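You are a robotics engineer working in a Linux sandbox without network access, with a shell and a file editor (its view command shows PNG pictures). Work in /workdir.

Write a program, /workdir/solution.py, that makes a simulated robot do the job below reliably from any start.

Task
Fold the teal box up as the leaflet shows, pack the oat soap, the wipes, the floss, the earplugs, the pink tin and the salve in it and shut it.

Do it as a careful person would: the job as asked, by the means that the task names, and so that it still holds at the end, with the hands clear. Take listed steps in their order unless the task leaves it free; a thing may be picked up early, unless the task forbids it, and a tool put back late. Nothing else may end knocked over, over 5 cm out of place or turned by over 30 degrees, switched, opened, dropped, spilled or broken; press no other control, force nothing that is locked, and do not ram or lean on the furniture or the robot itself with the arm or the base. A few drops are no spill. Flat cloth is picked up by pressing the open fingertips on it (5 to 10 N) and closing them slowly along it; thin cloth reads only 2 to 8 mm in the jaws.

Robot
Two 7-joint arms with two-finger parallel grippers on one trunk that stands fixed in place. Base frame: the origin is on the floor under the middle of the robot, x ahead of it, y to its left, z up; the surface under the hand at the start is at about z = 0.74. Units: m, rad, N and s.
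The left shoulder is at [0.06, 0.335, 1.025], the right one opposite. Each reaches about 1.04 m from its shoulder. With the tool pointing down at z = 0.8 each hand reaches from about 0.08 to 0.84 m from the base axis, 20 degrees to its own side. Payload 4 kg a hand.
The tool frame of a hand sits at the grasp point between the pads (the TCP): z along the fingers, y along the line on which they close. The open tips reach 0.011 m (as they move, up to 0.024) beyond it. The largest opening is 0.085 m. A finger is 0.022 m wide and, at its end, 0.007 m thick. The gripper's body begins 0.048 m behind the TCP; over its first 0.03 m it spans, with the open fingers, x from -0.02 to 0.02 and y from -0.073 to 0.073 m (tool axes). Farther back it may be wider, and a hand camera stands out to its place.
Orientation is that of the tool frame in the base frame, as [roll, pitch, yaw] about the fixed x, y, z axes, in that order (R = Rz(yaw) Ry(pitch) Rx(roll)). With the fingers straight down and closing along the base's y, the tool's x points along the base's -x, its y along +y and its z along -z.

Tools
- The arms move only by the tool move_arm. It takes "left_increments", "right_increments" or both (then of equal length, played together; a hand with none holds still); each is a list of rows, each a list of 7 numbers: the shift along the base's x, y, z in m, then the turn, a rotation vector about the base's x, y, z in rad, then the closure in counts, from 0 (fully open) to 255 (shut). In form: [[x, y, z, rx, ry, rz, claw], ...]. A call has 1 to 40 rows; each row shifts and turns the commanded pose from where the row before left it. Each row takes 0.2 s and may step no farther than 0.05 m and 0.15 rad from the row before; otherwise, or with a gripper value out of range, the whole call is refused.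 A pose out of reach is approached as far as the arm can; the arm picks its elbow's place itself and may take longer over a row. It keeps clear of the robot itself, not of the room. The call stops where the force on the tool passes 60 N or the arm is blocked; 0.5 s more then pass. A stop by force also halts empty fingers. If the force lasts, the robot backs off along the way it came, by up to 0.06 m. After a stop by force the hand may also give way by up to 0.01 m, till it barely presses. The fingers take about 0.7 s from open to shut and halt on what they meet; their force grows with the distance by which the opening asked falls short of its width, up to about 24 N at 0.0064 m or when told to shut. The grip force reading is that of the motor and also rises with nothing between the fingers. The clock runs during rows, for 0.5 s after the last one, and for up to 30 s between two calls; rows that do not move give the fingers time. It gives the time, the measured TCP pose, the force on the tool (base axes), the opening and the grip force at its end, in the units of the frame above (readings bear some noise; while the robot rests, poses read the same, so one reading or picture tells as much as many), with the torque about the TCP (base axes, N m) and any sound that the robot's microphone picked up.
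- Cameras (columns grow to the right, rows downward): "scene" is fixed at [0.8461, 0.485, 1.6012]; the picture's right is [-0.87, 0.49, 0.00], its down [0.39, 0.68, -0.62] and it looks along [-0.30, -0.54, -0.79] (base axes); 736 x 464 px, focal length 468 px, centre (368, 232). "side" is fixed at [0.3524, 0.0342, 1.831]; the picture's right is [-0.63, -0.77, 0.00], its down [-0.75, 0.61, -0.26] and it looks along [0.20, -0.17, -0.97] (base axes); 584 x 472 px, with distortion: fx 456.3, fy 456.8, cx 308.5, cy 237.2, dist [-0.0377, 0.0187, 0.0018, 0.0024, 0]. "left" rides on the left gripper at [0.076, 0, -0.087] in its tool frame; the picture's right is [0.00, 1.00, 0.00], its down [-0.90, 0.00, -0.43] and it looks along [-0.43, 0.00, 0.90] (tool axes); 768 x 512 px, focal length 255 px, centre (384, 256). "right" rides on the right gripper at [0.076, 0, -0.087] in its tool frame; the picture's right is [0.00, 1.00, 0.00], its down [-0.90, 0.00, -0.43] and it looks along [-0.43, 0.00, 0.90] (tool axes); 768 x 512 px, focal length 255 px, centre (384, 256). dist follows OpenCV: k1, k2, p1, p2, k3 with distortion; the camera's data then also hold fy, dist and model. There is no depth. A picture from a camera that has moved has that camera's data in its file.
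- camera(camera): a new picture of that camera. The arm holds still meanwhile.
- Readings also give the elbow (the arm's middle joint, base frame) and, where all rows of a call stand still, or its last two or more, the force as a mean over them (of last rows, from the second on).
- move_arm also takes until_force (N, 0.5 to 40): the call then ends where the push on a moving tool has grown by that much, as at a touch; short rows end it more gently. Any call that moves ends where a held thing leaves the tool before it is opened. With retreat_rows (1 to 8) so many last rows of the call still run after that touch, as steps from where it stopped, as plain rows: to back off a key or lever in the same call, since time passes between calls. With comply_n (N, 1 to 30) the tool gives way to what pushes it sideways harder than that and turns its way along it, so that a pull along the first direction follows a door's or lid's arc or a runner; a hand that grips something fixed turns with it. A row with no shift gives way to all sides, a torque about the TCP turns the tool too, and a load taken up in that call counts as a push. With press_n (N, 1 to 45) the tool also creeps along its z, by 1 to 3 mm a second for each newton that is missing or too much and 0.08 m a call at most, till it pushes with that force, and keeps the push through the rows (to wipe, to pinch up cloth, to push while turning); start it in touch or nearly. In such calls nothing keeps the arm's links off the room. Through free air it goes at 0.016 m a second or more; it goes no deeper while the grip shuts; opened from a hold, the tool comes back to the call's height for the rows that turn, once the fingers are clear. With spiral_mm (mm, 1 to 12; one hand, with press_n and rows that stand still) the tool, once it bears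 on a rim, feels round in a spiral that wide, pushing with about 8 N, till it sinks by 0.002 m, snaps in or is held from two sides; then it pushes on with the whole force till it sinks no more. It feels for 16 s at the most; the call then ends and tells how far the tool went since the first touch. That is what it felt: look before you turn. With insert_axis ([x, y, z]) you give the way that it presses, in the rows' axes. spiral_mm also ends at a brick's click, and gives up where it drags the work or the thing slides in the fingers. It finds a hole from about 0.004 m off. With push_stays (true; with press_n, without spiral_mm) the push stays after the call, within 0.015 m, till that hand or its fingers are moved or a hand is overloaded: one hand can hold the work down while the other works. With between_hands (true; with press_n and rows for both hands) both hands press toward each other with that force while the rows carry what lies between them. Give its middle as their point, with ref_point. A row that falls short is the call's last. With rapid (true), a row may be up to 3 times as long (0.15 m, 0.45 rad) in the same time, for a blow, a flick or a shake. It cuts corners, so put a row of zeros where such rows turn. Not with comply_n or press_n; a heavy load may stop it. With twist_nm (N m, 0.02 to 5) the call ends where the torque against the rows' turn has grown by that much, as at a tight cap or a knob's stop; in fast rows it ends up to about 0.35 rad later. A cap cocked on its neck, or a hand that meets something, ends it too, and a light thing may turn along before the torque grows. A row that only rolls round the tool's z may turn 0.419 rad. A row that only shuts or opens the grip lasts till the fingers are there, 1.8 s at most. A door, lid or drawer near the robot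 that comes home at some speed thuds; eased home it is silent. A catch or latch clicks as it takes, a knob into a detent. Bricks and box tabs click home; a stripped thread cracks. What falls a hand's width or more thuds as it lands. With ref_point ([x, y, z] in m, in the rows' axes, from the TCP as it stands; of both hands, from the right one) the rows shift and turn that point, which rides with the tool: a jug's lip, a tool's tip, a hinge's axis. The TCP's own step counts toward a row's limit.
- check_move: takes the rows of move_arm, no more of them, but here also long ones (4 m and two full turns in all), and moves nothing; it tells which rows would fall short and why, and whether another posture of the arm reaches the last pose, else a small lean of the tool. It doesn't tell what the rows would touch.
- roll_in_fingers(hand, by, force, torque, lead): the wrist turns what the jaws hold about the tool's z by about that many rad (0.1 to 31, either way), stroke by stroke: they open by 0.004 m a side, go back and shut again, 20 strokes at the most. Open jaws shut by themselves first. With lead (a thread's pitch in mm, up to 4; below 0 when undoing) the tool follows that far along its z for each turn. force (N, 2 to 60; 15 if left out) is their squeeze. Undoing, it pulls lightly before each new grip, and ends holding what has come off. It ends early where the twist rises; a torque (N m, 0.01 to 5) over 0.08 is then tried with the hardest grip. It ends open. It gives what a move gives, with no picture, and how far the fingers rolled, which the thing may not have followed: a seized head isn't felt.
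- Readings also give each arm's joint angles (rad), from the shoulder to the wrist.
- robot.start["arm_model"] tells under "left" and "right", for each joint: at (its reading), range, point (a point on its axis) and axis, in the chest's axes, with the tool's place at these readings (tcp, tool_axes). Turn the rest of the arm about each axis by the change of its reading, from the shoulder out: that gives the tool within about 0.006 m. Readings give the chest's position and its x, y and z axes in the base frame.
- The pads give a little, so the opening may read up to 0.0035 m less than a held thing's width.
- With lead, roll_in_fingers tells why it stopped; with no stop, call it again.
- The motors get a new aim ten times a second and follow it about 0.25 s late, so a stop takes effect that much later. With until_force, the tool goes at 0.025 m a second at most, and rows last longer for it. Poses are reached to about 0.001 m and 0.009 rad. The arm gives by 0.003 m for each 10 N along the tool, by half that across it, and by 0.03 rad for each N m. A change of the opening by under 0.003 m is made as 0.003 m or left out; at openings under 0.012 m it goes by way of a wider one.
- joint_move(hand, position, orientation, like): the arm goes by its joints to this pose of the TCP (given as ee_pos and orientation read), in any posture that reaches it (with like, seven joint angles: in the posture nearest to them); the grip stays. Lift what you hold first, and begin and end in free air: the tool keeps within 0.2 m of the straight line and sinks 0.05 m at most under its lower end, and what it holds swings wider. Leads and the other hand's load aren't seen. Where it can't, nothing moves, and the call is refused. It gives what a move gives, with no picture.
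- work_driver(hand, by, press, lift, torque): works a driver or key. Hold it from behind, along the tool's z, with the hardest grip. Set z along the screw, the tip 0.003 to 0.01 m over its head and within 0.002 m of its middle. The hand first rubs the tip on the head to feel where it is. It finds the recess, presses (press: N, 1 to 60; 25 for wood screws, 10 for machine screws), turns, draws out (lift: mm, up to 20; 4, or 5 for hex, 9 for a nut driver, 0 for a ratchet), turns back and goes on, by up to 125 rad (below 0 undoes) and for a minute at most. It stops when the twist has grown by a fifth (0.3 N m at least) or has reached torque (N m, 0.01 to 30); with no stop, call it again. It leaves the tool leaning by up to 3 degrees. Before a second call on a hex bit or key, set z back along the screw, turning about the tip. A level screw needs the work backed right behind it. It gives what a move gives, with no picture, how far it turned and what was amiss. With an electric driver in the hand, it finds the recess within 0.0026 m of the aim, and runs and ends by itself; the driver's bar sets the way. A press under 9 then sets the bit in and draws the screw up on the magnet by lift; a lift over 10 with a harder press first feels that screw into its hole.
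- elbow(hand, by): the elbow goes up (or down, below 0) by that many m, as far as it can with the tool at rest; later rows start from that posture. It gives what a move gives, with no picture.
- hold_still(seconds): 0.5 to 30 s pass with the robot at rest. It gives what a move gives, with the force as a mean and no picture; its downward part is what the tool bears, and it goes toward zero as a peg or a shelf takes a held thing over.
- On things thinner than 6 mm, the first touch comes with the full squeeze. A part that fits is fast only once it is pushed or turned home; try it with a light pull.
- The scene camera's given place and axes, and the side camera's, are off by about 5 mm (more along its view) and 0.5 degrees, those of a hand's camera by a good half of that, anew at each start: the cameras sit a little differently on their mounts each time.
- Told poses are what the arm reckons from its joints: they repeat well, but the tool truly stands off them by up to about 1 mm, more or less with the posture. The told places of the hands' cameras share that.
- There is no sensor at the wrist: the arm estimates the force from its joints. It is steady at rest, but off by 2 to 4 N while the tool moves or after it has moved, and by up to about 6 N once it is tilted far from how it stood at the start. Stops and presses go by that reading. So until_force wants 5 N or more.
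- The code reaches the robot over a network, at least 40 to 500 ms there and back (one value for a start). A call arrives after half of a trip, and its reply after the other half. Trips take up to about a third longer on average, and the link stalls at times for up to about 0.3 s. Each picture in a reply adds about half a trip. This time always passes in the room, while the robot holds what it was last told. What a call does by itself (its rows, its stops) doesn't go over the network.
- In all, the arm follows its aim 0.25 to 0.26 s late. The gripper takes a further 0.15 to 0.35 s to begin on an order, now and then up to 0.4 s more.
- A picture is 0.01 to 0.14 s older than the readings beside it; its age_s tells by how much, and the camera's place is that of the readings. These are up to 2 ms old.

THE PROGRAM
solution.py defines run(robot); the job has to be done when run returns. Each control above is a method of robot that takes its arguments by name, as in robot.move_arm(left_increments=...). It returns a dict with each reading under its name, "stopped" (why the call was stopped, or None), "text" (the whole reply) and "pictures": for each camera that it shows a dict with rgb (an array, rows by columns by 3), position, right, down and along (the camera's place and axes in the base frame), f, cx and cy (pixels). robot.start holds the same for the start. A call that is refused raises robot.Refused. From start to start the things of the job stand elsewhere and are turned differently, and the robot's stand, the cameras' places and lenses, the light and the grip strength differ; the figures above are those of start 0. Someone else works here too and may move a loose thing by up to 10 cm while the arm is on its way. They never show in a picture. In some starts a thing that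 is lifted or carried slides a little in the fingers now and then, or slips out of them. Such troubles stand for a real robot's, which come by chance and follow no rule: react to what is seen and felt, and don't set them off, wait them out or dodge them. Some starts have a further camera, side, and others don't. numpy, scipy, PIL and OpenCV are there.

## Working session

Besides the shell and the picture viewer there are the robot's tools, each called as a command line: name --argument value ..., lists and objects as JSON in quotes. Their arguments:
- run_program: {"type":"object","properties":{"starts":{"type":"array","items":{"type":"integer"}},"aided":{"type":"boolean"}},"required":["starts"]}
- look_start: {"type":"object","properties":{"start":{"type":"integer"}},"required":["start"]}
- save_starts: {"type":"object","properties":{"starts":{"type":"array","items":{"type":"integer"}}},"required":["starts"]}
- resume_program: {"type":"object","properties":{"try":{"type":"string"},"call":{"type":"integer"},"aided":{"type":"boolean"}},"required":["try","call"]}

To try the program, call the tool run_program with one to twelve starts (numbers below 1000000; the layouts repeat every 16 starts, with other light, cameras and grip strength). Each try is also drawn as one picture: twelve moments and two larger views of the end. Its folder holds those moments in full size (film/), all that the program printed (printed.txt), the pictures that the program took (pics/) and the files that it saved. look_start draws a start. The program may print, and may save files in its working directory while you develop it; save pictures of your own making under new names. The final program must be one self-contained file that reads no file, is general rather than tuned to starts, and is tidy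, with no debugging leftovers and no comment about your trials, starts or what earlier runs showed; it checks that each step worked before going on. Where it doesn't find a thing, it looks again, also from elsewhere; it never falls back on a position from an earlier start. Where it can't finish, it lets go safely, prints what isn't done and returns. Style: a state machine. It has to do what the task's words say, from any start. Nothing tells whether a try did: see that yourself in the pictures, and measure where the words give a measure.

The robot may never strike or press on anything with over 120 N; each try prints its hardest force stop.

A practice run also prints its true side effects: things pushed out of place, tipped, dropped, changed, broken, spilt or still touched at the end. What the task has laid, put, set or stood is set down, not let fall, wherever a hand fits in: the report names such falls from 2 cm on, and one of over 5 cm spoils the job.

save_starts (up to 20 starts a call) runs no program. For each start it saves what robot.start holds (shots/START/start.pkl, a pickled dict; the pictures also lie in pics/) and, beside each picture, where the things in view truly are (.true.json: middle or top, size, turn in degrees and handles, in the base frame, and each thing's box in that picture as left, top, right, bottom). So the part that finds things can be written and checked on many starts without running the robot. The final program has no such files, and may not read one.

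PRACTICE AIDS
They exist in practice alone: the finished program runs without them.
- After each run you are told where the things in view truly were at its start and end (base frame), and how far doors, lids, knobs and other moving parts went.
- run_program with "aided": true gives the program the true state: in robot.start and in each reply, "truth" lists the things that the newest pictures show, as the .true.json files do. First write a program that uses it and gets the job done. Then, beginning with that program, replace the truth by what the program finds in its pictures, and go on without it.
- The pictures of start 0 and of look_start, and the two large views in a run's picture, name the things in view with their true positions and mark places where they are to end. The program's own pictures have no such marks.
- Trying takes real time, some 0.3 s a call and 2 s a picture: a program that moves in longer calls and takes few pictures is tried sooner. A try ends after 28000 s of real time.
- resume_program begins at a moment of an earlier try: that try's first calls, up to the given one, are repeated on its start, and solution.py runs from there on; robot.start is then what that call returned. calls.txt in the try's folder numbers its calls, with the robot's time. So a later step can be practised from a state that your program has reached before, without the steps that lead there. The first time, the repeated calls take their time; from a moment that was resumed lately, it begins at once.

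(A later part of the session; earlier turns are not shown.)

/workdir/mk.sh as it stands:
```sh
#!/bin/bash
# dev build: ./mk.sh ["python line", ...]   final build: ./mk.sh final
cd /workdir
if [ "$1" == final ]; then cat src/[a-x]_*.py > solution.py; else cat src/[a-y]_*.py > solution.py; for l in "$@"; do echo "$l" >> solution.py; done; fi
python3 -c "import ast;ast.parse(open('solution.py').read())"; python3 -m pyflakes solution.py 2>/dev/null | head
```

```bash
cd /workdir && cat src/f_fold.py; cat sm ll
```

```text
# ---------------------------------------------------------------- folding

HOLDING_FORCE = 38
LID_PARTS = ("wings", "lid flap")


@dataclass(frozen=True)
class Crease:
    """A point of a crease, the direction in which its flap lies when flat, and the flap's length."""
    x: float
    y: float
    out_x: int
    out_y: int
    length: float

    def finger(self, out, up):
        """The shut fingers, with their narrow side this far out from the crease and their tips this far up."""
        out += FINGER_HALF_WIDTH
        return Grip(self.x + self.out_x * out, self.y + self.out_y * out, up, 180 if self.out_x else 270)

    def way(self, angle):
        """The direction from the crease to the flap's edge."""
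        return np.array([self.out_x * cos(angle), self.out_y * cos(angle), sin(angle)])

    def on_edge(self, angle, squeeze, lift):
        grip = self.finger(self.length * cos(angle), self.length * sin(angle))
        return grip.pushing(*(lift * self.way(angle + 90) - squeeze * self.way(angle)))

    def behind(self, angle, radius):
        """The fingertips against the flap's outer face."""
        return self.finger(radius * cos(angle) + CARD / 2 * sin(angle), radius * sin(angle) + CARD / 2 * (1 - cos(angle)))


def on_inner_wall(wall, rim, inner, along, off):
    """y and z of a point off the inner wall's outer face, given the angles of the three creases that carry it."""
    lengths = np.array([WALL_HEIGHT, RIM_WIDTH, along, off])
    angles = np.cumsum([wall, rim, inner, -90])
    return np.array([FRONT_Y - lengths @ cos(angles), CARD / 2 + lengths @ sin(angles)])


def on_lid(wall, lid, along):
    """y and z of a point on the lid's outer face, given the angles of the two creases that carry it."""
    lengths = np.array([WALL_HEIGHT, along, CARD / 2])
    angles = np.cumsum([wall, lid, -90])
    return np.array([BACK_Y + lengths @ cos(angles), CARD / 2 + lengths @ sin(angles)])


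def on_flap(wall, lid, flap, along):
    """y and z of a point on the lid flap's outer face, given the angles of the three creases that carry it."""
    lengths = np.array([WALL_HEIGHT, FLAP_Y - LID_Y, along, CARD / 2])
    angles = np.cumsum([wall, lid, flap, -90])
    return np.array([BACK_Y + lengths @ cos(angles), CARD / 2 + lengths @ sin(angles)])


def corner_at(y, z, lean):
    """The shut fingers, leaning along y, with the upper corner of their tips at this place."""
    return Grip(0, y + np.sign(lean) * FINGER_HALF_WIDTH * cos(lean),
                max(z - 2 * FINGER_HALF_WIDTH * abs(sin(lean)), 0.002), 270, lean_y=lean)


def outer_finger_at(y, z, lean, gap):
    """The jaws open along y and leaning toward the front, with the tip of the finger on the lid's side here."""
    return Grip(0, y - gap / 2 * cos(lean), z - gap / 2 * sin(lean) - (gap / 2 + FINGER_THICKNESS) * abs(sin(lean)),
                lean_y=-lean, gap=gap)


class Folder(Box):
    """Folds the blank up and shuts the box. Creases spring back, so each flap is bent well past where it is to stay."""

    def hold(self, hand, y, spin=180, lean=30):
        """Presses the card on the table at its middle line, leaning away from the other hand."""
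        grip = Grip(0, y, CARD, spin, lean_y=self.side_of(hand) * lean)
        self.go(hand, *self.over(hand, grip), grip.moved(z=0.003))
        self.go(hand, grip, grip.pushing(z=-6), grip.pushing(z=-HOLDING_FORCE), step=0.002)
        if self.force(hand)[2] < HOLDING_FORCE / 2:
            raise Trouble("the holding hand does not bear on the card")

    def look_again(self, hand, before):
        """Makes sure, from a hand's lookout, that the box did not move while the other hand came to hold it."""
        view = self.arms.view(hand)
        if np.sum(view.teal > cv2.dilate(before.teal, np.ones((7, 7)))) > 0.012 * before.teal.sum():
            raise Trouble("the box has moved")
        return view

    def slide(self, goal, near_edge, back_view):
        """Slides the blank over the table, with the hands pressing on it as far apart as the table bears it."""
        touching = {}
        for hand, places in ((self.front, (-0.16, -0.1, -0.03)), (self.back, (0.29, 0.24, 0.19))):
            borne = [y for y in places if self.frame.to_base([0, y, 0])[0] > near_edge + 0.04]
            touching[hand] = grip = Grip(0, (borne or places[-1:])[0], CARD)
            self.go(hand, *self.over(hand, grip), grip.moved(z=0.004))
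            if hand == self.front:
                self.look_again(self.back, back_view)
        pressing = {hand: [grip.pushing(z=-12)] for hand, grip in touching.items()}
        self.move({hand: [grip, grip.pushing(z=-6), *pressing[hand]] for hand, grip in touching.items()}, step=0.002)
        for self.pose in np.linspace(self.pose, goal, 5)[1:]:
            self.move(pressing, step=0.012)
        self.move({hand: [grip, grip.moved(z=0.01)] for hand, grip in touching.items()})

    def fold_pair(self, hand, view, fold, x, y, half=0.004):
        """Folds a flap on each half of the blank, till no card is to be seen round (x, y) and (-x, y)."""
        for _ in range(3):
            left_to_do = [sign for sign in (1, -1) if self.covered(view, sign * x, y, half)]
            if not left_to_do:
                return
            for sign in left_to_do:
                fold(hand, sign)
            self.stand_by(hand)
            view = self.arms.view(hand)
        raise Trouble("a flap does not stay up")

    def raise_flap(self, hand, crease, angle, first_squeeze=16):
        """Lifts a flat flap by pressing on its cut edge and carrying that round the crease. True if it was felt."""
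        holder = self.other(hand)
        holding = self.grip(holder)
        for extra in (0, 3, 6):
            squeeze = 16 + extra
            bracing = holding.pushing(crease.out_x * squeeze / 2, crease.out_y * squeeze / 2, -HOLDING_FORCE)
            beside = crease.finger(crease.length + 0.007, 0)
            self.go(hand, *self.over(hand, beside), beside.moved(z=0.008), beside.pushing(z=-5))
            start = [crease.on_edge(0, 0, -4), crease.on_edge(0, first_squeeze + extra, -3),
                     crease.on_edge(5, first_squeeze + extra, 3)]
            arc = [crease.on_edge(a, squeeze, 3) for a in (10, 15, 20, 26, 33, 40)]
            self.move({hand: start + arc, holder: [holding, bracing]})
            carried = self.force(hand) @ crease.way(40) > 6
            if carried:
                self.go(hand, *[crease.on_edge(a, squeeze - 3, 3) for a in np.linspace(48, angle, int(angle / 12))])
            off = crease.finger((crease.length + 0.008) * cos(angle), (crease.length + 0.008) * sin(angle))
            self.move({hand: [off, crease.finger(crease.length + 0.015, off.z + 0.005)], holder: [holding]})
            if carried:
                return True
        return False

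    def fold_over(self, hand, crease, angle, force):
        """Raises a flap, gets under it, presses it over to an angle and lets it spring back."""
        self.raise_flap(hand, crease, 65)
        length, radius = crease.length, crease.length - 0.012
        under = [crease.behind(a, length).moved(z=-0.012) for a in (28, 35, 45, 55, 65, 75, 90)]
        across = [crease.behind(a, radius).pushing(*3 * crease.way(a + 90)) for a in (100, 115, 130)]
        self.go(hand, crease.finger(length + 0.012, 0.008), *under, *across)
        self.go(hand, crease.behind(angle, radius).pushing(*force * crease.way(angle + 90)), step=0.005)
        back = [crease.behind(a, radius + 0.004) for a in np.arange(angle - 18, 60, -20)]
        self.go(hand, *back, crease.finger(0.035, 0.035))

    def fold_side(self, hand, sign):
        self.fold_over(hand, Crease(sign * SIDE_X, -0.04, sign, 0, WALL_HEIGHT), 155, 23)

    def fold_wing(self, hand, sign):
        self.fold_over(hand, Crease(sign * WING_X, 0.235, sign, 0, WING_LENGTH), 176, 6)

    def fold_ear(self, hand, x_sign):
        """Sweeps an ear round its crease with the fingertips, low down so that the side wall keeps its slope."""
        y_sign = self.side_of(hand)

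        def sweep(turn):
            x = SIDE_X + 0.006 - 0.044 * sin(turn) + (FINGER_HALF_WIDTH + CARD / 2) * cos(turn)
            y = EAR_Y + 0.044 * cos(turn) + (FINGER_THICKNESS + CARD / 2) * sin(turn)
            return Grip(x_sign * x, y_sign * y, 0.022, lean_y=y_sign * 25)

        outside = sweep(0).but(x=x_sign * 0.155, y=y_sign * 0.11)
        self.go(hand, *self.over(hand, outside), outside, outside)
        self.go(hand, *[sweep(turn) for turn in np.linspace(0, 176, 14)])
        self.go(hand, *[sweep(turn) for turn in np.linspace(176, 55, 5)], sweep(55).but(z=0.10))

    def held_view(self, hand, y, parts):
        """Finds the box, has the other hand hold it at y, and gives this hand's view of it."""
        before = self.locate(parts)[hand]
        self.hold(self.other(hand), y)
        return self.look_again(hand, before)

    def fold_sides(self):
        view = self.held_view(self.front, 0.02, ("front wall", *LID_PARTS))
        self.fold_pair(self.front, view, self.fold_side, 0.14, 0.0)

    def fold_ears(self):
        for hand in (self.back, self.front):
            view = self.held_view(hand, -0.02 * self.side_of(hand), ("front wall", *LID_PARTS))
            self.fold_pair(hand, view, self.fold_ear, 0.12, 0.1 * self.side_of(hand), (0.018, 0.01))

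    def raise_front_wall(self):
        """Sets the creases of the inner wall and of the front wall, which then stand half open."""
        hand = self.front
        crease = Crease(0, FRONT_Y - WALL_HEIGHT - RIM_WIDTH, 0, -1, INNER_HEIGHT)
        if not self.raise_flap(hand, crease, 100, first_squeeze=9):
            raise Trouble("the inner wall slips off the fingers")

        def holding(wall, along=0.032, gap=0.0):
            inner = np.interp(wall, (0, 86), (44, 15))
            y, z = on_inner_wall(wall, 3, inner, along, 0)
            lean = wall + 3 + inner - 90
            return Grip(0, y, z - (gap / 2 + FINGER_THICKNESS) * abs(sin(lean)), lean_y=lean, gap=gap)

        outside = holding(0, 0.075, 0.026)
        self.go(hand, *self.over(hand, outside), outside, holding(0, gap=0.026))
        self.go(hand, holding(0))
        if self.arms.opening(hand) < CARD / 3:
            raise Trouble("the inner wall is not in the jaws")
        self.go(hand, *[holding(wall) for wall in (*np.linspace(0, 86, 13), 75, 64, 53, 42)])
        self.go(hand, holding(42, gap=0.03))
        self.go(hand, holding(42, 0.07, 0.03))

    def stand_sides_upright(self):
        """Pushes both sides up, then levers them upright by pressing on the back ears, and keeps them so."""
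        for sign in (1, -1):
            crease = Crease(sign * SIDE_X, -0.04, sign, 0, WALL_HEIGHT)
            outside = crease.finger(0.03, 0.035)
            self.go(self.front, *self.over(self.front, outside, 0.11), outside, crease.finger(0, 0.035))
            self.go(self.front, outside, step=0.005)
        self.go(self.front, *self.over(self.front, Grip(0, -0.16, 0.11), 0.11))
        above = Grip(0, 0.078, 0.062, 270, gap=MAX_GAP)
        self.go(self.back, *self.over(self.back, above), above)
        for gap, z, force in ((MAX_GAP, 0.055, 0), (0.078, 0.05, 0), (0.07, 0.0455, 0), (0.07, 0.0455, 13)):
            self.go(self.back, above.but(gap=gap, z=z, push_z=-force), step=0.003)

    def roll_inner_wall(self):
        """Carries the inner wall over the ears with one finger, the other going down outside the front wall."""
        def carrying(wall, rim, inner, gap, lean):
            y, z = on_inner_wall(wall, rim, inner, 0.034, 0.0035)
            grip = outer_finger_at(y - 0.002 * cos(lean), z - 0.002 * sin(lean), lean, gap)
            return grip.but(x=-0.025, lean_x=-8)

        rising = ((45, 3, 42, 0, 25), (60, 6, 50, 0, 15), (75, 9, 60, 0, 5), (85, 12, 68, 0.02, 0), (88, 15, 80, 0.04, 0))
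        rolling = ((88, 20, 92, 0.045, 0), (88, 30, 100, 0.042, 0), (90, 30, 115, 0.036, 0))
        outside = carrying(*rising[0]).moved(y=-0.025)
        self.go(self.front, outside, outside)
        self.go(self.front, *[carrying(*stage) for stage in rising], step=0.01)
        self.go(self.front, *[carrying(*stage) for stage in rolling], step=0.005)
        self.go(self.front, Grip(-0.025, -0.066, 0.016, lean_x=-8, gap=0.028), step=0.005)

    def lock_inner_wall(self):
        """Pinches the doubled wall and draws it down while the other hand presses its rim, till the tabs click."""
        front, back = self.front, self.back
        pinch = Grip(-0.025, -0.0715, 0.013, lean_x=-8)
        drawn = pinch.but(y=RIM_Y, z=0.011)
        rim = Grip(0.06, RIM_Y, RIM_Z, 270, lean_x=15)
        clicks = self.arms.clicks
        self.go(front, pinch, pinch, pinch, step=0.005)
        self.go(front, drawn.pushing(z=-18), drawn.pushing(z=-18), step=0.002)
        on_ears = self.grip(back).pushing()
        self.go(back, on_ears, on_ears.but(gap=0.078))
        self.go(back, on_ears.but(gap=0.078, z=0.085), rim.but(y=0.0, z=0.085), rim.but(z=0.085), rim.but(z=0.068))
        self.go(back, rim.but(z=0.058, push_z=-8), step=0.003)
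        for _ in range(3):
            self.go(back, rim.pushing(z=-25), rim.pushing(z=-45), step=0.003)
            self.go(front, drawn.pushing(z=-35), step=0.002)
            self.go(front, drawn)
            self.go(front, drawn.but(gap=0.03), drawn.but(gap=0.03))
            if self.arms.clicks > clicks:
                break
            self.go(back, rim.pushing(z=-30), step=0.003)
            self.go(front, pinch.but(gap=0.03), pinch, pinch, pinch)
        self.go(front, drawn.but(gap=0.03))
        self.go(back, rim.moved(z=0.004), rim.but(z=0.10), rim.but(y=0.06, z=0.12))
        self.go(front, drawn.but(gap=0.03, z=0.10))

    def fold_front_wall(self):
        view = self.held_view(self.front, 0.02, LID_PARTS)
        if self.covered(view, 0, -0.183):
            self.raise_front_wall()
        self.stand_sides_upright()
        self.roll_inner_wall()
        self.lock_inner_wall()
        if self.covered(self.locate(LID_PARTS)[self.front], 0, -0.09):
            raise Trouble("the front wall's tabs do not hold")

    def fold_lid_flaps(self):
        try:
            view = self.held_view(self.back, 0.18, LID_PARTS)
        except Lost:
            self.locate_walls(self.front)
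            self.hold(self.front, 0.18)
            view = self.arms.view(self.back)
        self.fold_pair(self.back, view, self.fold_wing, 0.124, 0.215)
        if not self.raise_flap(self.back, Crease(0, FLAP_Y, 0, 1, FLAP_LENGTH), 100):
            raise Trouble("the lid's flap slips off the fingers")

    def raise_back_wall(self):
        """Sets the back wall's crease by pushing on the lid's flap. The lid then leans back, off the table."""
        def pushing(wall):
            return corner_at(*on_flap(wall, min(wall / 2, 11), 56, 0.018), np.interp(wall, (20, 70), (30, 15)))

        self.stand_by(self.back)
        self.locate_walls(self.front)
        self.hold(self.front, 0.01, spin=270, lean=20)
        outside = pushing(0).moved(y=0.03)
        self.go(self.back, *self.over(self.back, outside, LOOKING_HEIGHT), outside.moved(z=0.03), outside)
        self.go(self.back, *[pushing(wall) for wall in (0, 3, 6, 10, 15, 20, 26, 33, 40, 48, 56, 64, 72, 80, 86, 92)])
        self.go(self.back, *[pushing(wall) for wall in (75, 60, 45, 35)], pushing(35).moved(y=0.04))
        self.stand_by(*HANDS)
        self.standing = True
        if not self.covered(self.locate_walls(self.front), 0, 0.385):
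            raise Trouble("the back wall does not stay up")

    def lower_lid(self):
        """Pushes the back wall up and the lid nearly down, while the front hand holds the box by its rim."""
        def pushing(wall, lid):
            along = np.interp(wall + lid, (45, 105, 140, 155), (0.072, 0.080, 0.081, 0.078))
            return corner_at(*on_lid(wall, lid, along), np.interp(wall + lid, (45, 105), (58, 38)))

        rim = corner_at(RIM_Y - 0.005 + 0.006 * cos(40), RIM_Z + 0.006 * sin(40), -40)
        self.go(self.front, *self.over(self.front, rim.moved(y=-0.005)), rim.moved(y=-0.005, z=0.006))
        self.go(self.front, rim, rim.pushing(0, 7, -24), step=0.004)
        outside = pushing(38, 5).moved(y=0.02, z=-0.01)
        self.go(self.back, *self.over(self.back, outside.moved(y=0.11), LOOKING_HEIGHT),
                outside.moved(y=0.11, z=0.05), outside.moved(y=0.08), outside)
        self.go(self.back, *[pushing(*a) for a in ((38, 5), (48, 8), (58, 11), (68, 13), (78, 15), (88, 17))])
        self.go(self.back, *[pushing(90, lid) for lid in (24, 31, 38, 45, 52, 59, 65)])
        self.go(self.front, rim, rim.moved(y=-0.004), rim.moved(y=-0.01), step=0.002)

    def tuck_flap(self):
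        """Bends the lid's flap between the open jaws, tucks it in behind the front wall and presses the lid home."""
        front, back = self.front, self.back

        def astride(lid, flap):
            on_top, outside = on_lid(90, lid, FLAP_Y - LID_Y - 0.024), on_flap(90, lid, flap, 0.024)
            lean = np.degrees(np.arctan2(*(on_top - outside)[::-1]))
            return outer_finger_at(*on_top, lean, np.linalg.norm(on_top - outside))

        def on_top(lid, lean):
            return outer_finger_at(*on_lid(90, lid, FLAP_Y - LID_Y - 0.024), lean, 0.03)

        first = astride(65, 51)
        self.go(front, self.grip(front).moved(y=-0.04, z=0.02), Grip(0, -0.14, 0.13, lean_y=-15, gap=first.gap),
                first.moved(z=0.025), first)
        self.go(front, astride(67, 53), step=0.01)
        stop, pushing = corner_at(BACK_Y + CARD / 2, 0.046, 15), self.grip(back)
        self.go(back, pushing.moved(y=0.01, z=0.015), pushing.but(y=0.11, z=0.09), stop.moved(y=0.025, z=0.02),
                stop.moved(y=0.02), stop)
        bending = ((66, 64), (65, 75), (64, 86), (64, 96), (64, 105), (65, 112))
        self.move({front: [astride(*a) for a in bending], back: [stop.pushing(y=-n) for n in (1, 2, 3, 4)]}, step=0.01)
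        self.go(front, astride(69, 112), astride(74, 110), astride(79, 102), step=0.005)
        self.move({front: [on_top(79, 20), on_top(80, 8), on_top(82, -3)], back: [stop]}, step=0.005)
        shut = on_top(90, -3)
        self.go(front, shut, shut.pushing(z=-8), step=0.004)
        if self.arms.lag(front)[2] > 0.005:
            raise Trouble("the lid does not go home")
        self.move({front: [shut, shut.but(z=0.12)], back: [stop.moved(y=0.02), stop.moved(y=0.03, z=0.1)]})

    def shut(self):
        self.stand_by(self.back)
        self.locate_walls(self.front)
        self.lower_lid()
        self.tuck_flap()
        self.stand_by(*HANDS)
        if any(self.covered(self.arms.view(hand), 0, -0.165 * self.side_of(hand)) for hand in HANDS):
            raise Trouble("the lid does not stay shut")
#!/bin/bash
# ./sm [NNN]: short summary of each run of a batch
cd /workdir; ./ll $1 | python3 -c "
import sys,re
L=sys.stdin.read().split('\n'); st=''
for i,l in enumerate(L):
    if l.startswith('####'): print(l)
    elif l.startswith('=='): st=l.split()[1]+'@'+l.split()[3]
    elif l.startswith(('While','Not done','TROUBLE','Trace','The box','END')) or 'Error' in l or (l.startswith(' >>') and 'heard: click, click' not in l): print(' ',st if not l.startswith('END') else '',re.sub('^While about to [^:]*:','!',l).replace('approached as far as the arm can','').replace('(1 is at the shoulder)','').replace('move_arm ','')[:150])
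"
#!/bin/bash
# ./ll [NNN] [-v]: without -v only states, troubles, robot notes and vision lines
cd /workdir; n=${1:-$(ls runs|tail -1|cut -c1-3)}; for d in runs/${n}_*; do echo "#### $d"; sed "s/  */ /g; s/\[ /[/g; s/ \]/]/g; s/\[0\.\([0-9]*\), \(-\?\)0\.\([0-9]*\), 0.74[0-9]*\]/(\1,\2\3)/; s/\.0 t0//" $d/log.txt | grep -v 'stops so far' | cut -c1-220; done
```

```bash
cd /workdir && ./mk.sh && python3 -m pyflakes --version
```

```text
python3.13: No module named pyflakes
```

run_program --starts '[25,27,41,43,32,33]' --aided true

```text
start 25: the program ran to its end; ended at 667 s after 350 calls; force stops 0; side effects: none; picture: runs/050_start25/film.png
truly, at the start (base frame, m): teal box middle [0.572, 0.12, 0.741], turned 168.0 degrees; oat soap middle [0.447, 0.343, 0.75], turned 69.0 degrees; teal box inside top [0.571, 0.119, 0.743], turned 168.0 degrees; wipes middle [0.558, 0.38, 0.749], turned 175.0 degrees; floss middle [0.748, 0.289, 0.748], turned -9.0 degrees; earplugs middle [0.571, -0.299, 0.75], turned -171.0 degrees; pink tin middle [0.731, -0.069, 0.749], turned 136.0 degrees; salve middle [0.641, -0.203, 0.749], turned 77.0 degrees; teal box lid flap middle [0.509, -0.168, 0.741], turned to 0.0 degrees (shut 90.0, open 0.0); teal box lid middle [0.529, -0.076, 0.741], turned to 0.0 degrees (shut 90.0, open 0.0); teal box left lid wing middle [0.633, -0.102, 0.741], turned to 0.0 degrees (shut 90.0, open 0.0); teal box right front ear middle [0.478, 0.246, 0.741], turned to -0.0 degrees (shut 90.0, open 0.0); teal box right lid wing middle [0.423, -0.057, 0.741], turned to 0.0 degrees (shut 90.0, open 0.0); teal box back wall middle [0.55, 0.019, 0.741], turned to -0.0 degrees (shut 90.0, open 0.0); teal box inner wall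 middle [0.606, 0.279, 0.741], turned to -0.0 degrees (shut 90.0, open 0.0); teal box wall top middle [0.6, 0.251, 0.741], turned to -0.0 degrees (shut 90.0, open 0.0)
truly, at the end (base frame, m): teal box middle [0.536, 0.095, 0.741], turned 179.0 degrees; oat soap middle [0.493, 0.121, 0.753], turned -3.0 degrees; teal box inside top [0.536, 0.094, 0.743], turned 179.0 degrees; wipes middle [0.538, 0.062, 0.752], turned 179.0 degrees; floss middle [0.482, 0.067, 0.751], turned -1.0 degrees; earplugs middle [0.548, 0.116, 0.753], turned 179.0 degrees; pink tin middle [0.587, 0.062, 0.752], turned 136.0 degrees; salve middle [0.594, 0.119, 0.752], turned 71.0 degrees; teal box wall top middle [0.538, 0.169, 0.794], turned to 91.9 degrees (shut 90.0, open 0.0); teal box front wall middle [0.538, 0.172, 0.768], turned to 89.5 degrees (shut 90.0, open 0.0); teal box right front ear middle [0.475, 0.17, 0.768], turned to 89.6 degrees (shut 90.0, open 0.0); teal box inner wall middle [0.538, 0.165, 0.768], turned to 87.3 degrees (shut 90.0, open 0.0); teal box lid flap middle [0.538, 0.161, 0.77], turned to 86.3 degrees (shut 90.0, open 0.0); teal box left front ear middle [0.6, 0.167, 0.768], turned to 89.6 degrees (shut 90.0, open 0.0); teal box back wall middle [0.535, 0.018, 0.768], turned to 87.7 degrees (shut 90.0, open 0.0); teal box right back ear middle [0.472, 0.023, 0.768], turned to 89.5 degrees (shut 90.0, open 0.0)
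truly, parts that move: teal box lid flap turns from 90 (shut) to 0 (open) degrees: 0 at the start, 0 to 108 on the way, 86.3 at the end; teal box lid turns from 90 (shut) to 0 (open) degrees: 0 at the start, -0.1 to 93.5 on the way, 93.5 at the end; teal box left lid wing turns from 90 (shut) to 0 (open) degrees: 0 at the start, 0 to 172 on the way, 88.9 at the end; teal box right front ear turns from 90 (shut) to 0 (open) degrees: -0 at the start, -33.6 to 169.5 on the way, 89.6 at the end; teal box right lid wing turns from 90 (shut) to 0 (open) degrees: 0 at the start, 0 to 172 on the way, 88.7 at the end; teal box back wall turns from 90 (shut) to 0 (open) degrees: -0 at the start, -0.2 to 90.5 on the way, 87.7 at the end; teal box inner wall turns from 90 (shut) to 0 (open) degrees: -0 at the start, -0 to 139.5 on the way, 87.3 at the end; teal box wall top turns from 90 (shut) to 0 (open) degrees: -0 at the start, -0.2 to 94 on the way, 91.9 at the end

start 27: the program ran to its end; ended at 584 s after 303 calls; force stops 0; side effects: none; picture: runs/050_start27/film.png
truly, at the start (base frame, m): teal box middle [0.553, 0.138, 0.741], turned 169.0 degrees; oat soap middle [0.579, 0.385, 0.75], turned -61.0 degrees; teal box inside top [0.553, 0.137, 0.743], turned 169.0 degrees; wipes middle [0.684, 0.425, 0.749], turned 105.0 degrees; floss middle [0.486, 0.482, 0.748], turned 98.0 degrees; earplugs middle [0.718, -0.15, 0.75], turned -82.0 degrees; pink tin middle [0.72, -0.292, 0.749], turned 131.0 degrees; salve middle [0.711, -0.382, 0.749], turned -178.0 degrees; teal box inner wall middle [0.585, 0.298, 0.741], turned to -0.0 degrees (shut 90.0, open 0.0); teal box lid middle [0.514, -0.059, 0.741], turned to 0.0 degrees (shut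 90.0, open 0.0); teal box wall top middle [0.579, 0.269, 0.741], turned to -0.0 degrees (shut 90.0, open 0.0); teal box lid flap middle [0.496, -0.151, 0.741], turned to 0.0 degrees (shut 90.0, open 0.0); teal box left lid wing middle [0.619, -0.083, 0.741], turned to 0.0 degrees (shut 90.0, open 0.0); teal box right front ear middle [0.458, 0.262, 0.741], turned to -0.0 degrees (shut 90.0, open 0.0); teal box front wall middle [0.573, 0.24, 0.741], turned to -0.0 degrees (shut 90.0, open 0.0); teal box back wall middle [0.533, 0.037, 0.741], turned to -0.0 degrees (shut 90.0, open 0.0)
truly, at the end (base frame, m): teal box middle [0.528, 0.088, 0.741], turned 179.0 degrees; oat soap middle [0.485, 0.114, 0.753], turned -3.0 degrees; teal box inside top [0.528, 0.087, 0.743], turned 179.0 degrees; wipes middle [0.525, 0.055, 0.752], turned 176.0 degrees; floss middle [0.474, 0.06, 0.751], turned 179.0 degrees; earplugs middle [0.544, 0.108, 0.753], turned -2.0 degrees; pink tin middle [0.583, 0.05, 0.752], turned 135.0 degrees; teal box wall top middle [0.53, 0.162, 0.794], turned to 90.6 degrees (shut 90.0, open 0.0); teal box front wall middle [0.53, 0.165, 0.768], turned to 89.5 degrees (shut 90.0, open 0.0); teal box right front ear middle [0.468, 0.163, 0.767], turned to 89.6 degrees (shut 90.0, open 0.0); teal box inner wall middle [0.53, 0.158, 0.768], turned to 88.8 degrees (shut 90.0, open 0.0); teal box lid flap middle [0.53, 0.154, 0.77], turned to 86.3 degrees (shut 90.0, open 0.0); teal box left front ear middle [0.592, 0.16, 0.767], turned to 89.6 degrees (shut 90.0, open 0.0); teal box back wall middle [0.526, 0.011, 0.768], turned to 87.6 degrees (shut 90.0, open 0.0); teal box right back ear middle [0.465, 0.016, 0.767], turned to 89.5 degrees (shut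 90.0, open 0.0); teal box lid middle [0.528, 0.081, 0.793], turned to 93.2 degrees (shut 90.0, open 0.0)
truly, parts that move: teal box inner wall turns from 90 (shut) to 0 (open) degrees: -0 at the start, -0 to 139.6 on the way, 88.8 at the end; teal box lid turns from 90 (shut) to 0 (open) degrees: 0 at the start, -0.2 to 93.2 on the way, 93.2 at the end; teal box wall top turns from 90 (shut) to 0 (open) degrees: -0 at the start, -0.2 to 93.4 on the way, 90.6 at the end; teal box lid flap turns from 90 (shut) to 0 (open) degrees: 0 at the start, 0 to 103.8 on the way, 86.3 at the end; teal box left lid wing turns from 90 (shut) to 0 (open) degrees: 0 at the start, 0 to 172 on the way, 89.4 at the end; teal box right front ear turns from 90 (shut) to 0 (open) degrees: -0 at the start, -33.5 to 171.5 on the way, 89.6 at the end; teal box front wall turns from 90 (shut) to 0 (open) degrees: -0 at the start, -0.1 to 90.7 on the way, 89.5 at the end; teal box back wall turns from 90 (shut) to 0 (open) degrees: -0 at the start, -0.1 to 90.5 on the way, 87.6 at the end

start 41: the program ran to its end; ended at 759 s after 345 calls; force stops 0; side effects: none; picture: runs/050_start41/film.png
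truly, at the start (base frame, m): teal box middle [0.572, 0.12, 0.741], turned 168.0 degrees; oat soap middle [0.447, 0.343, 0.75], turned 69.0 degrees; teal box inside top [0.571, 0.119, 0.743], turned 168.0 degrees; wipes middle [0.558, 0.38, 0.749], turned 175.0 degrees; floss middle [0.748, 0.289, 0.748], turned -9.0 degrees; earplugs middle [0.571, -0.299, 0.75], turned -171.0 degrees; pink tin middle [0.731, -0.069, 0.749], turned 136.0 degrees; salve middle [0.641, -0.203, 0.749], turned 77.0 degrees; teal box right front ear middle [0.478, 0.246, 0.741], turned to -0.0 degrees (shut 90.0, open 0.0); teal box inner wall middle [0.606, 0.279, 0.741], turned to -0.0 degrees (shut 90.0, open 0.0); teal box right lid wing middle [0.423, -0.057, 0.741], turned to 0.0 degrees (shut 90.0, open 0.0); teal box wall top middle [0.6, 0.251, 0.741], turned to -0.0 degrees (shut 90.0, open 0.0); teal box lid middle [0.529, -0.076, 0.741], turned to 0.0 degrees (shut 90.0, open 0.0); teal box front wall middle [0.594, 0.221, 0.741], turned to -0.0 degrees (shut 90.0, open 0.0); teal box lid flap middle [0.509, -0.168, 0.741], turned to 0.0 degrees (shut 90.0, open 0.0); teal box right back ear middle [0.434, 0.045, 0.741], turned to 0.0 degrees (shut 90.0, open 0.0)
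truly, at the end (base frame, m): teal box middle [0.537, 0.093, 0.741], turned 177.0 degrees; teal box inside top [0.537, 0.091, 0.743], turned 177.0 degrees; floss middle [0.484, 0.066, 0.751], turned -4.0 degrees; earplugs middle [0.555, 0.112, 0.753], turned 177.0 degrees; pink tin middle [0.591, 0.052, 0.752], turned 135.0 degrees; salve middle [0.595, 0.109, 0.752], turned 77.0 degrees; teal box wall top middle [0.541, 0.166, 0.794], turned to 91.2 degrees (shut 90.0, open 0.0); teal box front wall middle [0.541, 0.17, 0.768], turned to 89.5 degrees (shut 90.0, open 0.0); teal box inner wall middle [0.541, 0.163, 0.768], turned to 88.1 degrees (shut 90.0, open 0.0); teal box lid flap middle [0.54, 0.158, 0.77], turned to 86.3 degrees (shut 90.0, open 0.0); teal box left front ear middle [0.602, 0.163, 0.767], turned to 89.6 degrees (shut 90.0, open 0.0); teal box back wall middle [0.533, 0.015, 0.768], turned to 87.7 degrees (shut 90.0, open 0.0); teal box lid middle [0.537, 0.086, 0.793], turned to 93.3 degrees (shut 90.0, open 0.0); teal box right back ear middle [0.472, 0.023, 0.767], turned to 89.5 degrees (shut 90.0, open 0.0); teal box left back ear middle [0.595, 0.017, 0.767], turned to 89.5 degrees (shut 90.0, open 0.0); teal box right lid wing middle [0.45, 0.093, 0.773], turned to 89.3 degrees (shut 90.0, open 0.0)
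truly, parts that move: teal box right front ear turns from 90 (shut) to 0 (open) degrees: -0 at the start, -32 to 170.8 on the way, 89.6 at the end; teal box inner wall turns from 90 (shut) to 0 (open) degrees: -0 at the start, -0 to 139.5 on the way, 88.1 at the end; teal box right lid wing turns from 90 (shut) to 0 (open) degrees: 0 at the start, 0 to 172 on the way, 89.3 at the end; teal box wall top turns from 90 (shut) to 0 (open) degrees: -0 at the start, -0.2 to 93.3 on the way, 91.2 at the end; teal box lid turns from 90 (shut) to 0 (open) degrees: 0 at the start, -0.1 to 93.3 on the way, 93.3 at the end; teal box front wall turns from 90 (shut) to 0 (open) degrees: -0 at the start, -0.1 to 90.7 on the way, 89.5 at the end; teal box lid flap turns from 90 (shut) to 0 (open) degrees: 0 at the start, 0 to 102.6 on the way, 86.3 at the end; teal box right back ear turns from 90 (shut) to 0 (open) degrees: 0 at the start, -31.9 to 172 on the way, 89.5 at the end

start 43: the program ran to its end; ended at 612 s after 317 calls; force stops 0; side effects: none; picture: runs/050_start43/film.png
truly, at the start (base frame, m): teal box middle [0.553, 0.138, 0.741], turned 169.0 degrees; oat soap middle [0.578, 0.385, 0.75], turned -61.0 degrees; teal box inside top [0.553, 0.137, 0.743], turned 169.0 degrees; wipes middle [0.684, 0.425, 0.749], turned 105.0 degrees; floss middle [0.486, 0.482, 0.748], turned 98.0 degrees; earplugs middle [0.718, -0.149, 0.75], turned -82.0 degrees; pink tin middle [0.72, -0.291, 0.749], turned 131.0 degrees; salve middle [0.712, -0.382, 0.749], turned -178.0 degrees; teal box right front ear middle [0.457, 0.262, 0.741], turned to -0.0 degrees (shut 90.0, open 0.0); teal box front wall middle [0.573, 0.24, 0.741], turned to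 -0.0 degrees (shut 90.0, open 0.0); teal box wall top middle [0.579, 0.269, 0.741], turned to -0.0 degrees (shut 90.0, open 0.0); teal box right side middle [0.437, 0.161, 0.741], turned to -0.0 degrees (shut 90.0, open 0.0); teal box inner wall middle [0.585, 0.298, 0.741], turned to -0.0 degrees (shut 90.0, open 0.0); teal box right back ear middle [0.418, 0.061, 0.741], turned to 0.0 degrees (shut 90.0, open 0.0); teal box left front ear middle [0.689, 0.216, 0.741], turned to -0.0 degrees (shut 90.0, open 0.0); teal box back wall middle [0.533, 0.037, 0.741], turned to -0.0 degrees (shut 90.0, open 0.0)
truly, at the end (base frame, m): teal box middle [0.524, 0.092, 0.741], turned 178.0 degrees; oat soap middle [0.479, 0.118, 0.753], turned -3.0 degrees; teal box inside top [0.524, 0.091, 0.743], turned 178.0 degrees; wipes middle [0.526, 0.06, 0.752], turned 178.0 degrees; floss middle [0.471, 0.064, 0.751], turned 178.0 degrees; earplugs middle [0.535, 0.114, 0.753], turned -2.0 degrees; pink tin middle [0.58, 0.051, 0.752], turned 134.0 degrees; salve middle [0.582, 0.108, 0.752], turned -177.0 degrees; teal box wall top middle [0.526, 0.166, 0.795], turned to 88.6 degrees (shut 90.0, open 0.0); teal box front wall middle [0.526, 0.169, 0.768], turned to 89.5 degrees (shut 90.0, open 0.0); teal box right front ear middle [0.464, 0.167, 0.768], turned to 89.6 degrees (shut 90.0, open 0.0); teal box inner wall middle [0.526, 0.162, 0.769], turned to 90.6 degrees (shut 90.0, open 0.0); teal box lid flap middle [0.526, 0.157, 0.77], turned to 86.5 degrees (shut 90.0, open 0.0); teal box left front ear middle [0.588, 0.164, 0.768], turned to 89.6 degrees (shut 90.0, open 0.0); teal box back wall middle [0.522, 0.015, 0.768], turned to 87.7 degrees (shut 90.0, open 0.0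); teal box right back ear middle [0.459, 0.021, 0.768], turned to 89.6 degrees (shut 90.0, open 0.0)
truly, parts that move: teal box right front ear turns from 90 (shut) to 0 (open) degrees: -0 at the start, -32.2 to 170.2 on the way, 89.6 at the end; teal box front wall turns from 90 (shut) to 0 (open) degrees: -0 at the start, -0.1 to 90.7 on the way, 89.5 at the end; teal box wall top turns from 90 (shut) to 0 (open) degrees: -0 at the start, -1.6 to 90.9 on the way, 88.6 at the end; teal box right side turns from 90 (shut) to 0 (open) degrees: -0 at the start, -0 to 149.3 on the way, 89.2 at the end; teal box inner wall turns from 90 (shut) to 0 (open) degrees: -0 at the start, -0 to 140.4 on the way, 90.6 at the end; teal box right back ear turns from 90 (shut) to 0 (open) degrees: 0 at the start, -32.2 to 172 on the way, 89.6 at the end; teal box left front ear turns from 90 (shut) to 0 (open) degrees: -0 at the start, -29.1 to 171.3 on the way, 89.6 at the end; teal box back wall turns from 90 (shut) to 0 (open) degrees: -0 at the start, -0.1 to 90.5 on the way, 87.7 at the end

start 32: the program ran to its end; ended at 698 s after 332 calls; force stops 0; side effects: none; picture: runs/050_start32/film.png
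truly, at the start (base frame, m): teal box middle [0.527, 0.05, 0.741], turned 168.0 degrees; oat soap middle [0.656, 0.291, 0.75], turned 105.0 degrees; teal box inside top [0.527, 0.048, 0.743], turned 168.0 degrees; wipes middle [0.77, 0.168, 0.749], turned 94.0 degrees; floss middle [0.525, 0.338, 0.748], turned -18.0 degrees; earplugs middle [0.725, -0.45, 0.75], turned -140.0 degrees; pink tin middle [0.694, -0.181, 0.749], turned 90.0 degrees; salve middle [0.453, -0.306, 0.749], turned -8.0 degrees; teal box inner wall middle [0.561, 0.209, 0.741], turned to -0.0 degrees (shut 90.0, open 0.0); teal box wall top middle [0.555, 0.18, 0.741], turned to -0.0 degrees (shut 90.0, open 0.0); teal box front wall middle [0.549, 0.151, 0.741], turned to -0.0 degrees (shut 90.0, open 0.0); teal box right front ear middle [0.433, 0.175, 0.741], turned to -0.0 degrees (shut 90.0, open 0.0); teal box lid middle [0.484, -0.147, 0.741], turned to -0.0 degrees (shut 90.0, open 0.0); teal box right lid wing middle [0.379, -0.127, 0.741], turned to 0.0 degrees (shut 90.0, open 0.0); teal box lid flap middle [0.465, -0.238, 0.741], turned to 0.0 degrees (shut 90.0, open 0.0); teal box left front ear middle [0.664, 0.125, 0.741], turned to -0.0 degrees (shut 90.0, open 0.0)
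truly, at the end (base frame, m): teal box middle [0.533, 0.078, 0.741], turned 179.0 degrees; teal box inside top [0.533, 0.076, 0.743], turned 179.0 degrees; wipes middle [0.531, 0.043, 0.752], turned 177.0 degrees; floss middle [0.478, 0.051, 0.751], turned -1.0 degrees; earplugs middle [0.548, 0.097, 0.753], turned 178.0 degrees; pink tin middle [0.587, 0.038, 0.752], turned 90.0 degrees; salve middle [0.592, 0.094, 0.752], turned -8.0 degrees; teal box wall top middle [0.534, 0.151, 0.795], turned to 90.3 degrees (shut 90.0, open 0.0); teal box front wall middle [0.534, 0.154, 0.768], turned to 89.5 degrees (shut 90.0, open 0.0); teal box right front ear middle [0.473, 0.152, 0.767], turned to 89.6 degrees (shut 90.0, open 0.0); teal box inner wall middle [0.534, 0.147, 0.768], turned to 89.0 degrees (shut 90.0, open 0.0); teal box lid flap middle [0.534, 0.143, 0.77], turned to 86.3 degrees (shut 90.0, open 0.0); teal box left front ear middle [0.596, 0.15, 0.767], turned to 89.6 degrees (shut 90.0, open 0.0); teal box back wall middle [0.531, 0.0, 0.768], turned to 87.7 degrees (shut 90.0, open 0.0); teal box right back ear middle [0.469, 0.006, 0.767], turned to 89.5 degrees (shut 90.0, open 0.0); teal box lid middle [0.532, 0.07, 0.793], turned to 93.5 degrees (shut 90.0, open 0.0)
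truly, parts that move: teal box inner wall turns from 90 (shut) to 0 (open) degrees: -0 at the start, -0 to 140 on the way, 89 at the end; teal box wall top turns from 90 (shut) to 0 (open) degrees: -0 at the start, -0.1 to 92.7 on the way, 90.3 at the end; teal box front wall turns from 90 (shut) to 0 (open) degrees: -0 at the start, -0.1 to 90.7 on the way, 89.5 at the end; teal box right front ear turns from 90 (shut) to 0 (open) degrees: -0 at the start, -31.4 to 172 on the way, 89.6 at the end; teal box lid turns from 90 (shut) to 0 (open) degrees: -0 at the start, -0.2 to 93.5 on the way, 93.5 at the end; teal box right lid wing turns from 90 (shut) to 0 (open) degrees: 0 at the start, 0 to 172 on the way, 89.5 at the end; teal box lid flap turns from 90 (shut) to 0 (open) degrees: 0 at the start, 0 to 100.3 on the way, 86.3 at the end; teal box left front ear turns from 90 (shut) to 0 (open) degrees: -0 at the start, -28.3 to 171.6 on the way, 89.6 at the end

start 33: the program ran to its end; ended at 636 s after 326 calls; force stops 0; side effects: none; picture: runs/050_start33/film.png
truly, at the start (base frame, m): teal box middle [0.478, -0.006, 0.741], turned 22.0 degrees; oat soap middle [0.326, 0.403, 0.75], turned 115.0 degrees; teal box inside top [0.478, -0.005, 0.743], turned 22.0 degrees; wipes middle [0.525, 0.462, 0.749], turned 96.0 degrees; floss middle [0.493, 0.351, 0.748], turned -109.0 degrees; earplugs middle [0.527, -0.398, 0.75], turned -104.0 degrees; pink tin middle [0.572, -0.275, 0.749], turned -78.0 degrees; salve middle [0.38, -0.274, 0.749], turned 119.0 degrees; teal box right lid wing middle [0.501, 0.224, 0.741], turned to 0.0 degrees (shut 90.0, open 0.0); teal box inner wall middle [0.539, -0.157, 0.741], turned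 to -0.0 degrees (shut 90.0, open 0.0); teal box wall top middle [0.528, -0.13, 0.741], turned to -0.0 degrees (shut 90.0, open 0.0); teal box lid flap middle [0.368, 0.267, 0.741], turned to 0.0 degrees (shut 90.0, open 0.0); teal box front wall middle [0.517, -0.102, 0.741], turned to -0.0 degrees (shut 90.0, open 0.0); teal box right back ear middle [0.549, 0.133, 0.741], turned to 0.0 degrees (shut 90.0, open 0.0); teal box left front ear middle [0.407, -0.145, 0.741], turned to -0.0 degrees (shut 90.0, open 0.0); teal box lid middle [0.403, 0.18, 0.741], turned to 0.0 degrees (shut 90.0, open 0.0)
truly, at the end (base frame, m): teal box middle [0.515, -0.083, 0.741], turned 0.0 degrees; oat soap middle [0.472, -0.105, 0.753], turned -180.0 degrees; teal box inside top [0.515, -0.082, 0.743], turned 0.0 degrees; wipes middle [0.518, -0.05, 0.752], turned -179.0 degrees; floss middle [0.463, -0.052, 0.751], turned -180.0 degrees; earplugs middle [0.528, -0.104, 0.753], turned -180.0 degrees; pink tin middle [0.571, -0.047, 0.752], turned -81.0 degrees; salve middle [0.574, -0.103, 0.752], turned 138.0 degrees; teal box wall top middle [0.516, -0.157, 0.794], turned to 90.7 degrees (shut 90.0, open 0.0); teal box front wall middle [0.516, -0.16, 0.768], turned to 89.5 degrees (shut 90.0, open 0.0); teal box left front ear middle [0.454, -0.157, 0.768], turned to 89.6 degrees (shut 90.0, open 0.0); teal box inner wall middle [0.516, -0.153, 0.768], turned to 88.8 degrees (shut 90.0, open 0.0); teal box lid flap middle [0.516, -0.149, 0.77], turned to 86.2 degrees (shut 90.0, open 0.0); teal box right front ear middle [0.578, -0.156, 0.768], turned to 89.6 degrees (shut 90.0, open 0.0); teal box back wall middle [0.515, -0.006, 0.768], turned to 87.7 degrees (shut 90.0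, open 0.0); teal box left back ear middle [0.453, -0.01, 0.768], turned to 89.5 degrees (shut 90.0, open 0.0)
truly, parts that move: teal box right lid wing turns from 90 (shut) to 0 (open) degrees: 0 at the start, 0 to 172 on the way, 89.4 at the end; teal box inner wall turns from 90 (shut) to 0 (open) degrees: -0 at the start, -0 to 139.8 on the way, 88.8 at the end; teal box wall top turns from 90 (shut) to 0 (open) degrees: -0 at the start, -0.5 to 93.1 on the way, 90.7 at the end; teal box lid flap turns from 90 (shut) to 0 (open) degrees: 0 at the start, 0 to 100.8 on the way, 86.2 at the end; teal box front wall turns from 90 (shut) to 0 (open) degrees: -0 at the start, -0.1 to 90.7 on the way, 89.5 at the end; teal box right back ear turns from 90 (shut) to 0 (open) degrees: 0 at the start, -30.1 to 172 on the way, 89.5 at the end; teal box left front ear turns from 90 (shut) to 0 (open) degrees: -0 at the start, -31.9 to 170.7 on the way, 89.6 at the end; teal box lid turns from 90 (shut) to 0 (open) degrees: 0 at the start, -0.1 to 93.4 on the way, 93.4 at the end
```

```bash
cd /workdir && ./sm; ./ll | grep -A1 '^END' | cut -c1-330; for d in runs/050_*; do tail -1 $d/log.txt; echo; done
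```

```text
#### runs/050_start25
  make_room@50  >> JUMP 56 salve [0.641 -0.203 0.749] [0.627 -0.248 0.749] 77.0 71.0 tilt 0 d [0.6 0.07]
  make_room@50 ! the salve is no longer where it was seen
  pack@233  >> 245 stopped in row 2 (left hand): the force on the tool changed by as much as was asked; the commanded pose now lies on the row's line, as far alo
  shut@329 The box is folded, packed and shut.
   END 350 666 (536,095) 179 bw=88 fw=90 iw=87 lfe=90 lf=86 rbe=90 rfe=90 wt=92
#### runs/050_start27
  shut@282 The box is folded, packed and shut.
   END 303 584 (528,088) 179 bw=88 fw=90 iw=89 lfe=90 l=93 lf=86 rbe=90 rfe=90 wt=91
#### runs/050_start32
  shut@311 The box is folded, packed and shut.
   END 332 697 (533,078) 179 bw=88 fw=90 iw=89 lfe=90 l=94 lf=86 rbe=90 rfe=90 wt=90
#### runs/050_start33
  pack@278  >> JUMP 284 salve [0.38 -0.274 0.749] [0.414 -0.219 0.749] 119.0 124.0 tilt 0 d [0.44 0.08]
  pack@278 ! the salve is no longer where it was seen
  shut@305 The box is folded, packed and shut.
   END 326 635 (515,-083) 0 bw=88 fw=90 iw=89 lbe=90 lfe=90 lf=86 rfe=90 wt=91
#### runs/050_start41
  shut@324 The box is folded, packed and shut.
   END 345 757 (537,093) 177 bw=88 fw=90 iw=88 lbe=90 lfe=90 l=93 lf=86 rbe=90 rlw=89 wt=91
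#### runs/050_start43
  shut@296 The box is folded, packed and shut.
   END 317 611 (524,092) 178 bw=88 fw=90 iw=91 lfe=90 lf=86 rbe=90 rfe=90 wt=89
END 350 666 (536,095) 179 bw=88 fw=90 iw=87 lfe=90 lf=86 rbe=90 rfe=90 wt=92
 oat soap [43. -25.] 0.753 0
--
END 303 584 (528,088) 179 bw=88 fw=90 iw=89 lfe=90 l=93 lf=86 rbe=90 rfe=90 wt=91
 oat soap [43. -25.] 0.753 0
--
END 332 697 (533,078) 179 bw=88 fw=90 iw=89 lfe=90 l=94 lf=86 rbe=90 rfe=90 wt=90
 oat soap [46. -25.] 0.753 0
--
END 326 635 (515,-083) 0 bw=88 fw=90 iw=89 lbe=90 lfe=90 lf=86 rfe=90 wt=91
 oat soap [-43. -22.] 0.753 0
--
END 345 757 (537,093) 177 bw=88 fw=90 iw=88 lbe=90 lfe=90 l=93 lf=86 rbe=90 rlw=89 wt=91
 oat soap [42. -24.] 0.753 0
--
END 317 611 (524,092) 178 bw=88 fw=90 iw=91 lfe=90 lf=86 rbe=90 rfe=90 wt=89
 oat soap [46. -24.] 0.753 0
   salve [-58. -25.] 0.752 0

   salve [-61. -20.] 0.752 0

   salve [-59. -17.] 0.752 0

   salve [ 59. -20.] 0.752 0

   salve [-57. -19.] 0.752 0

   salve [-57. -18.] 0.752 0
```

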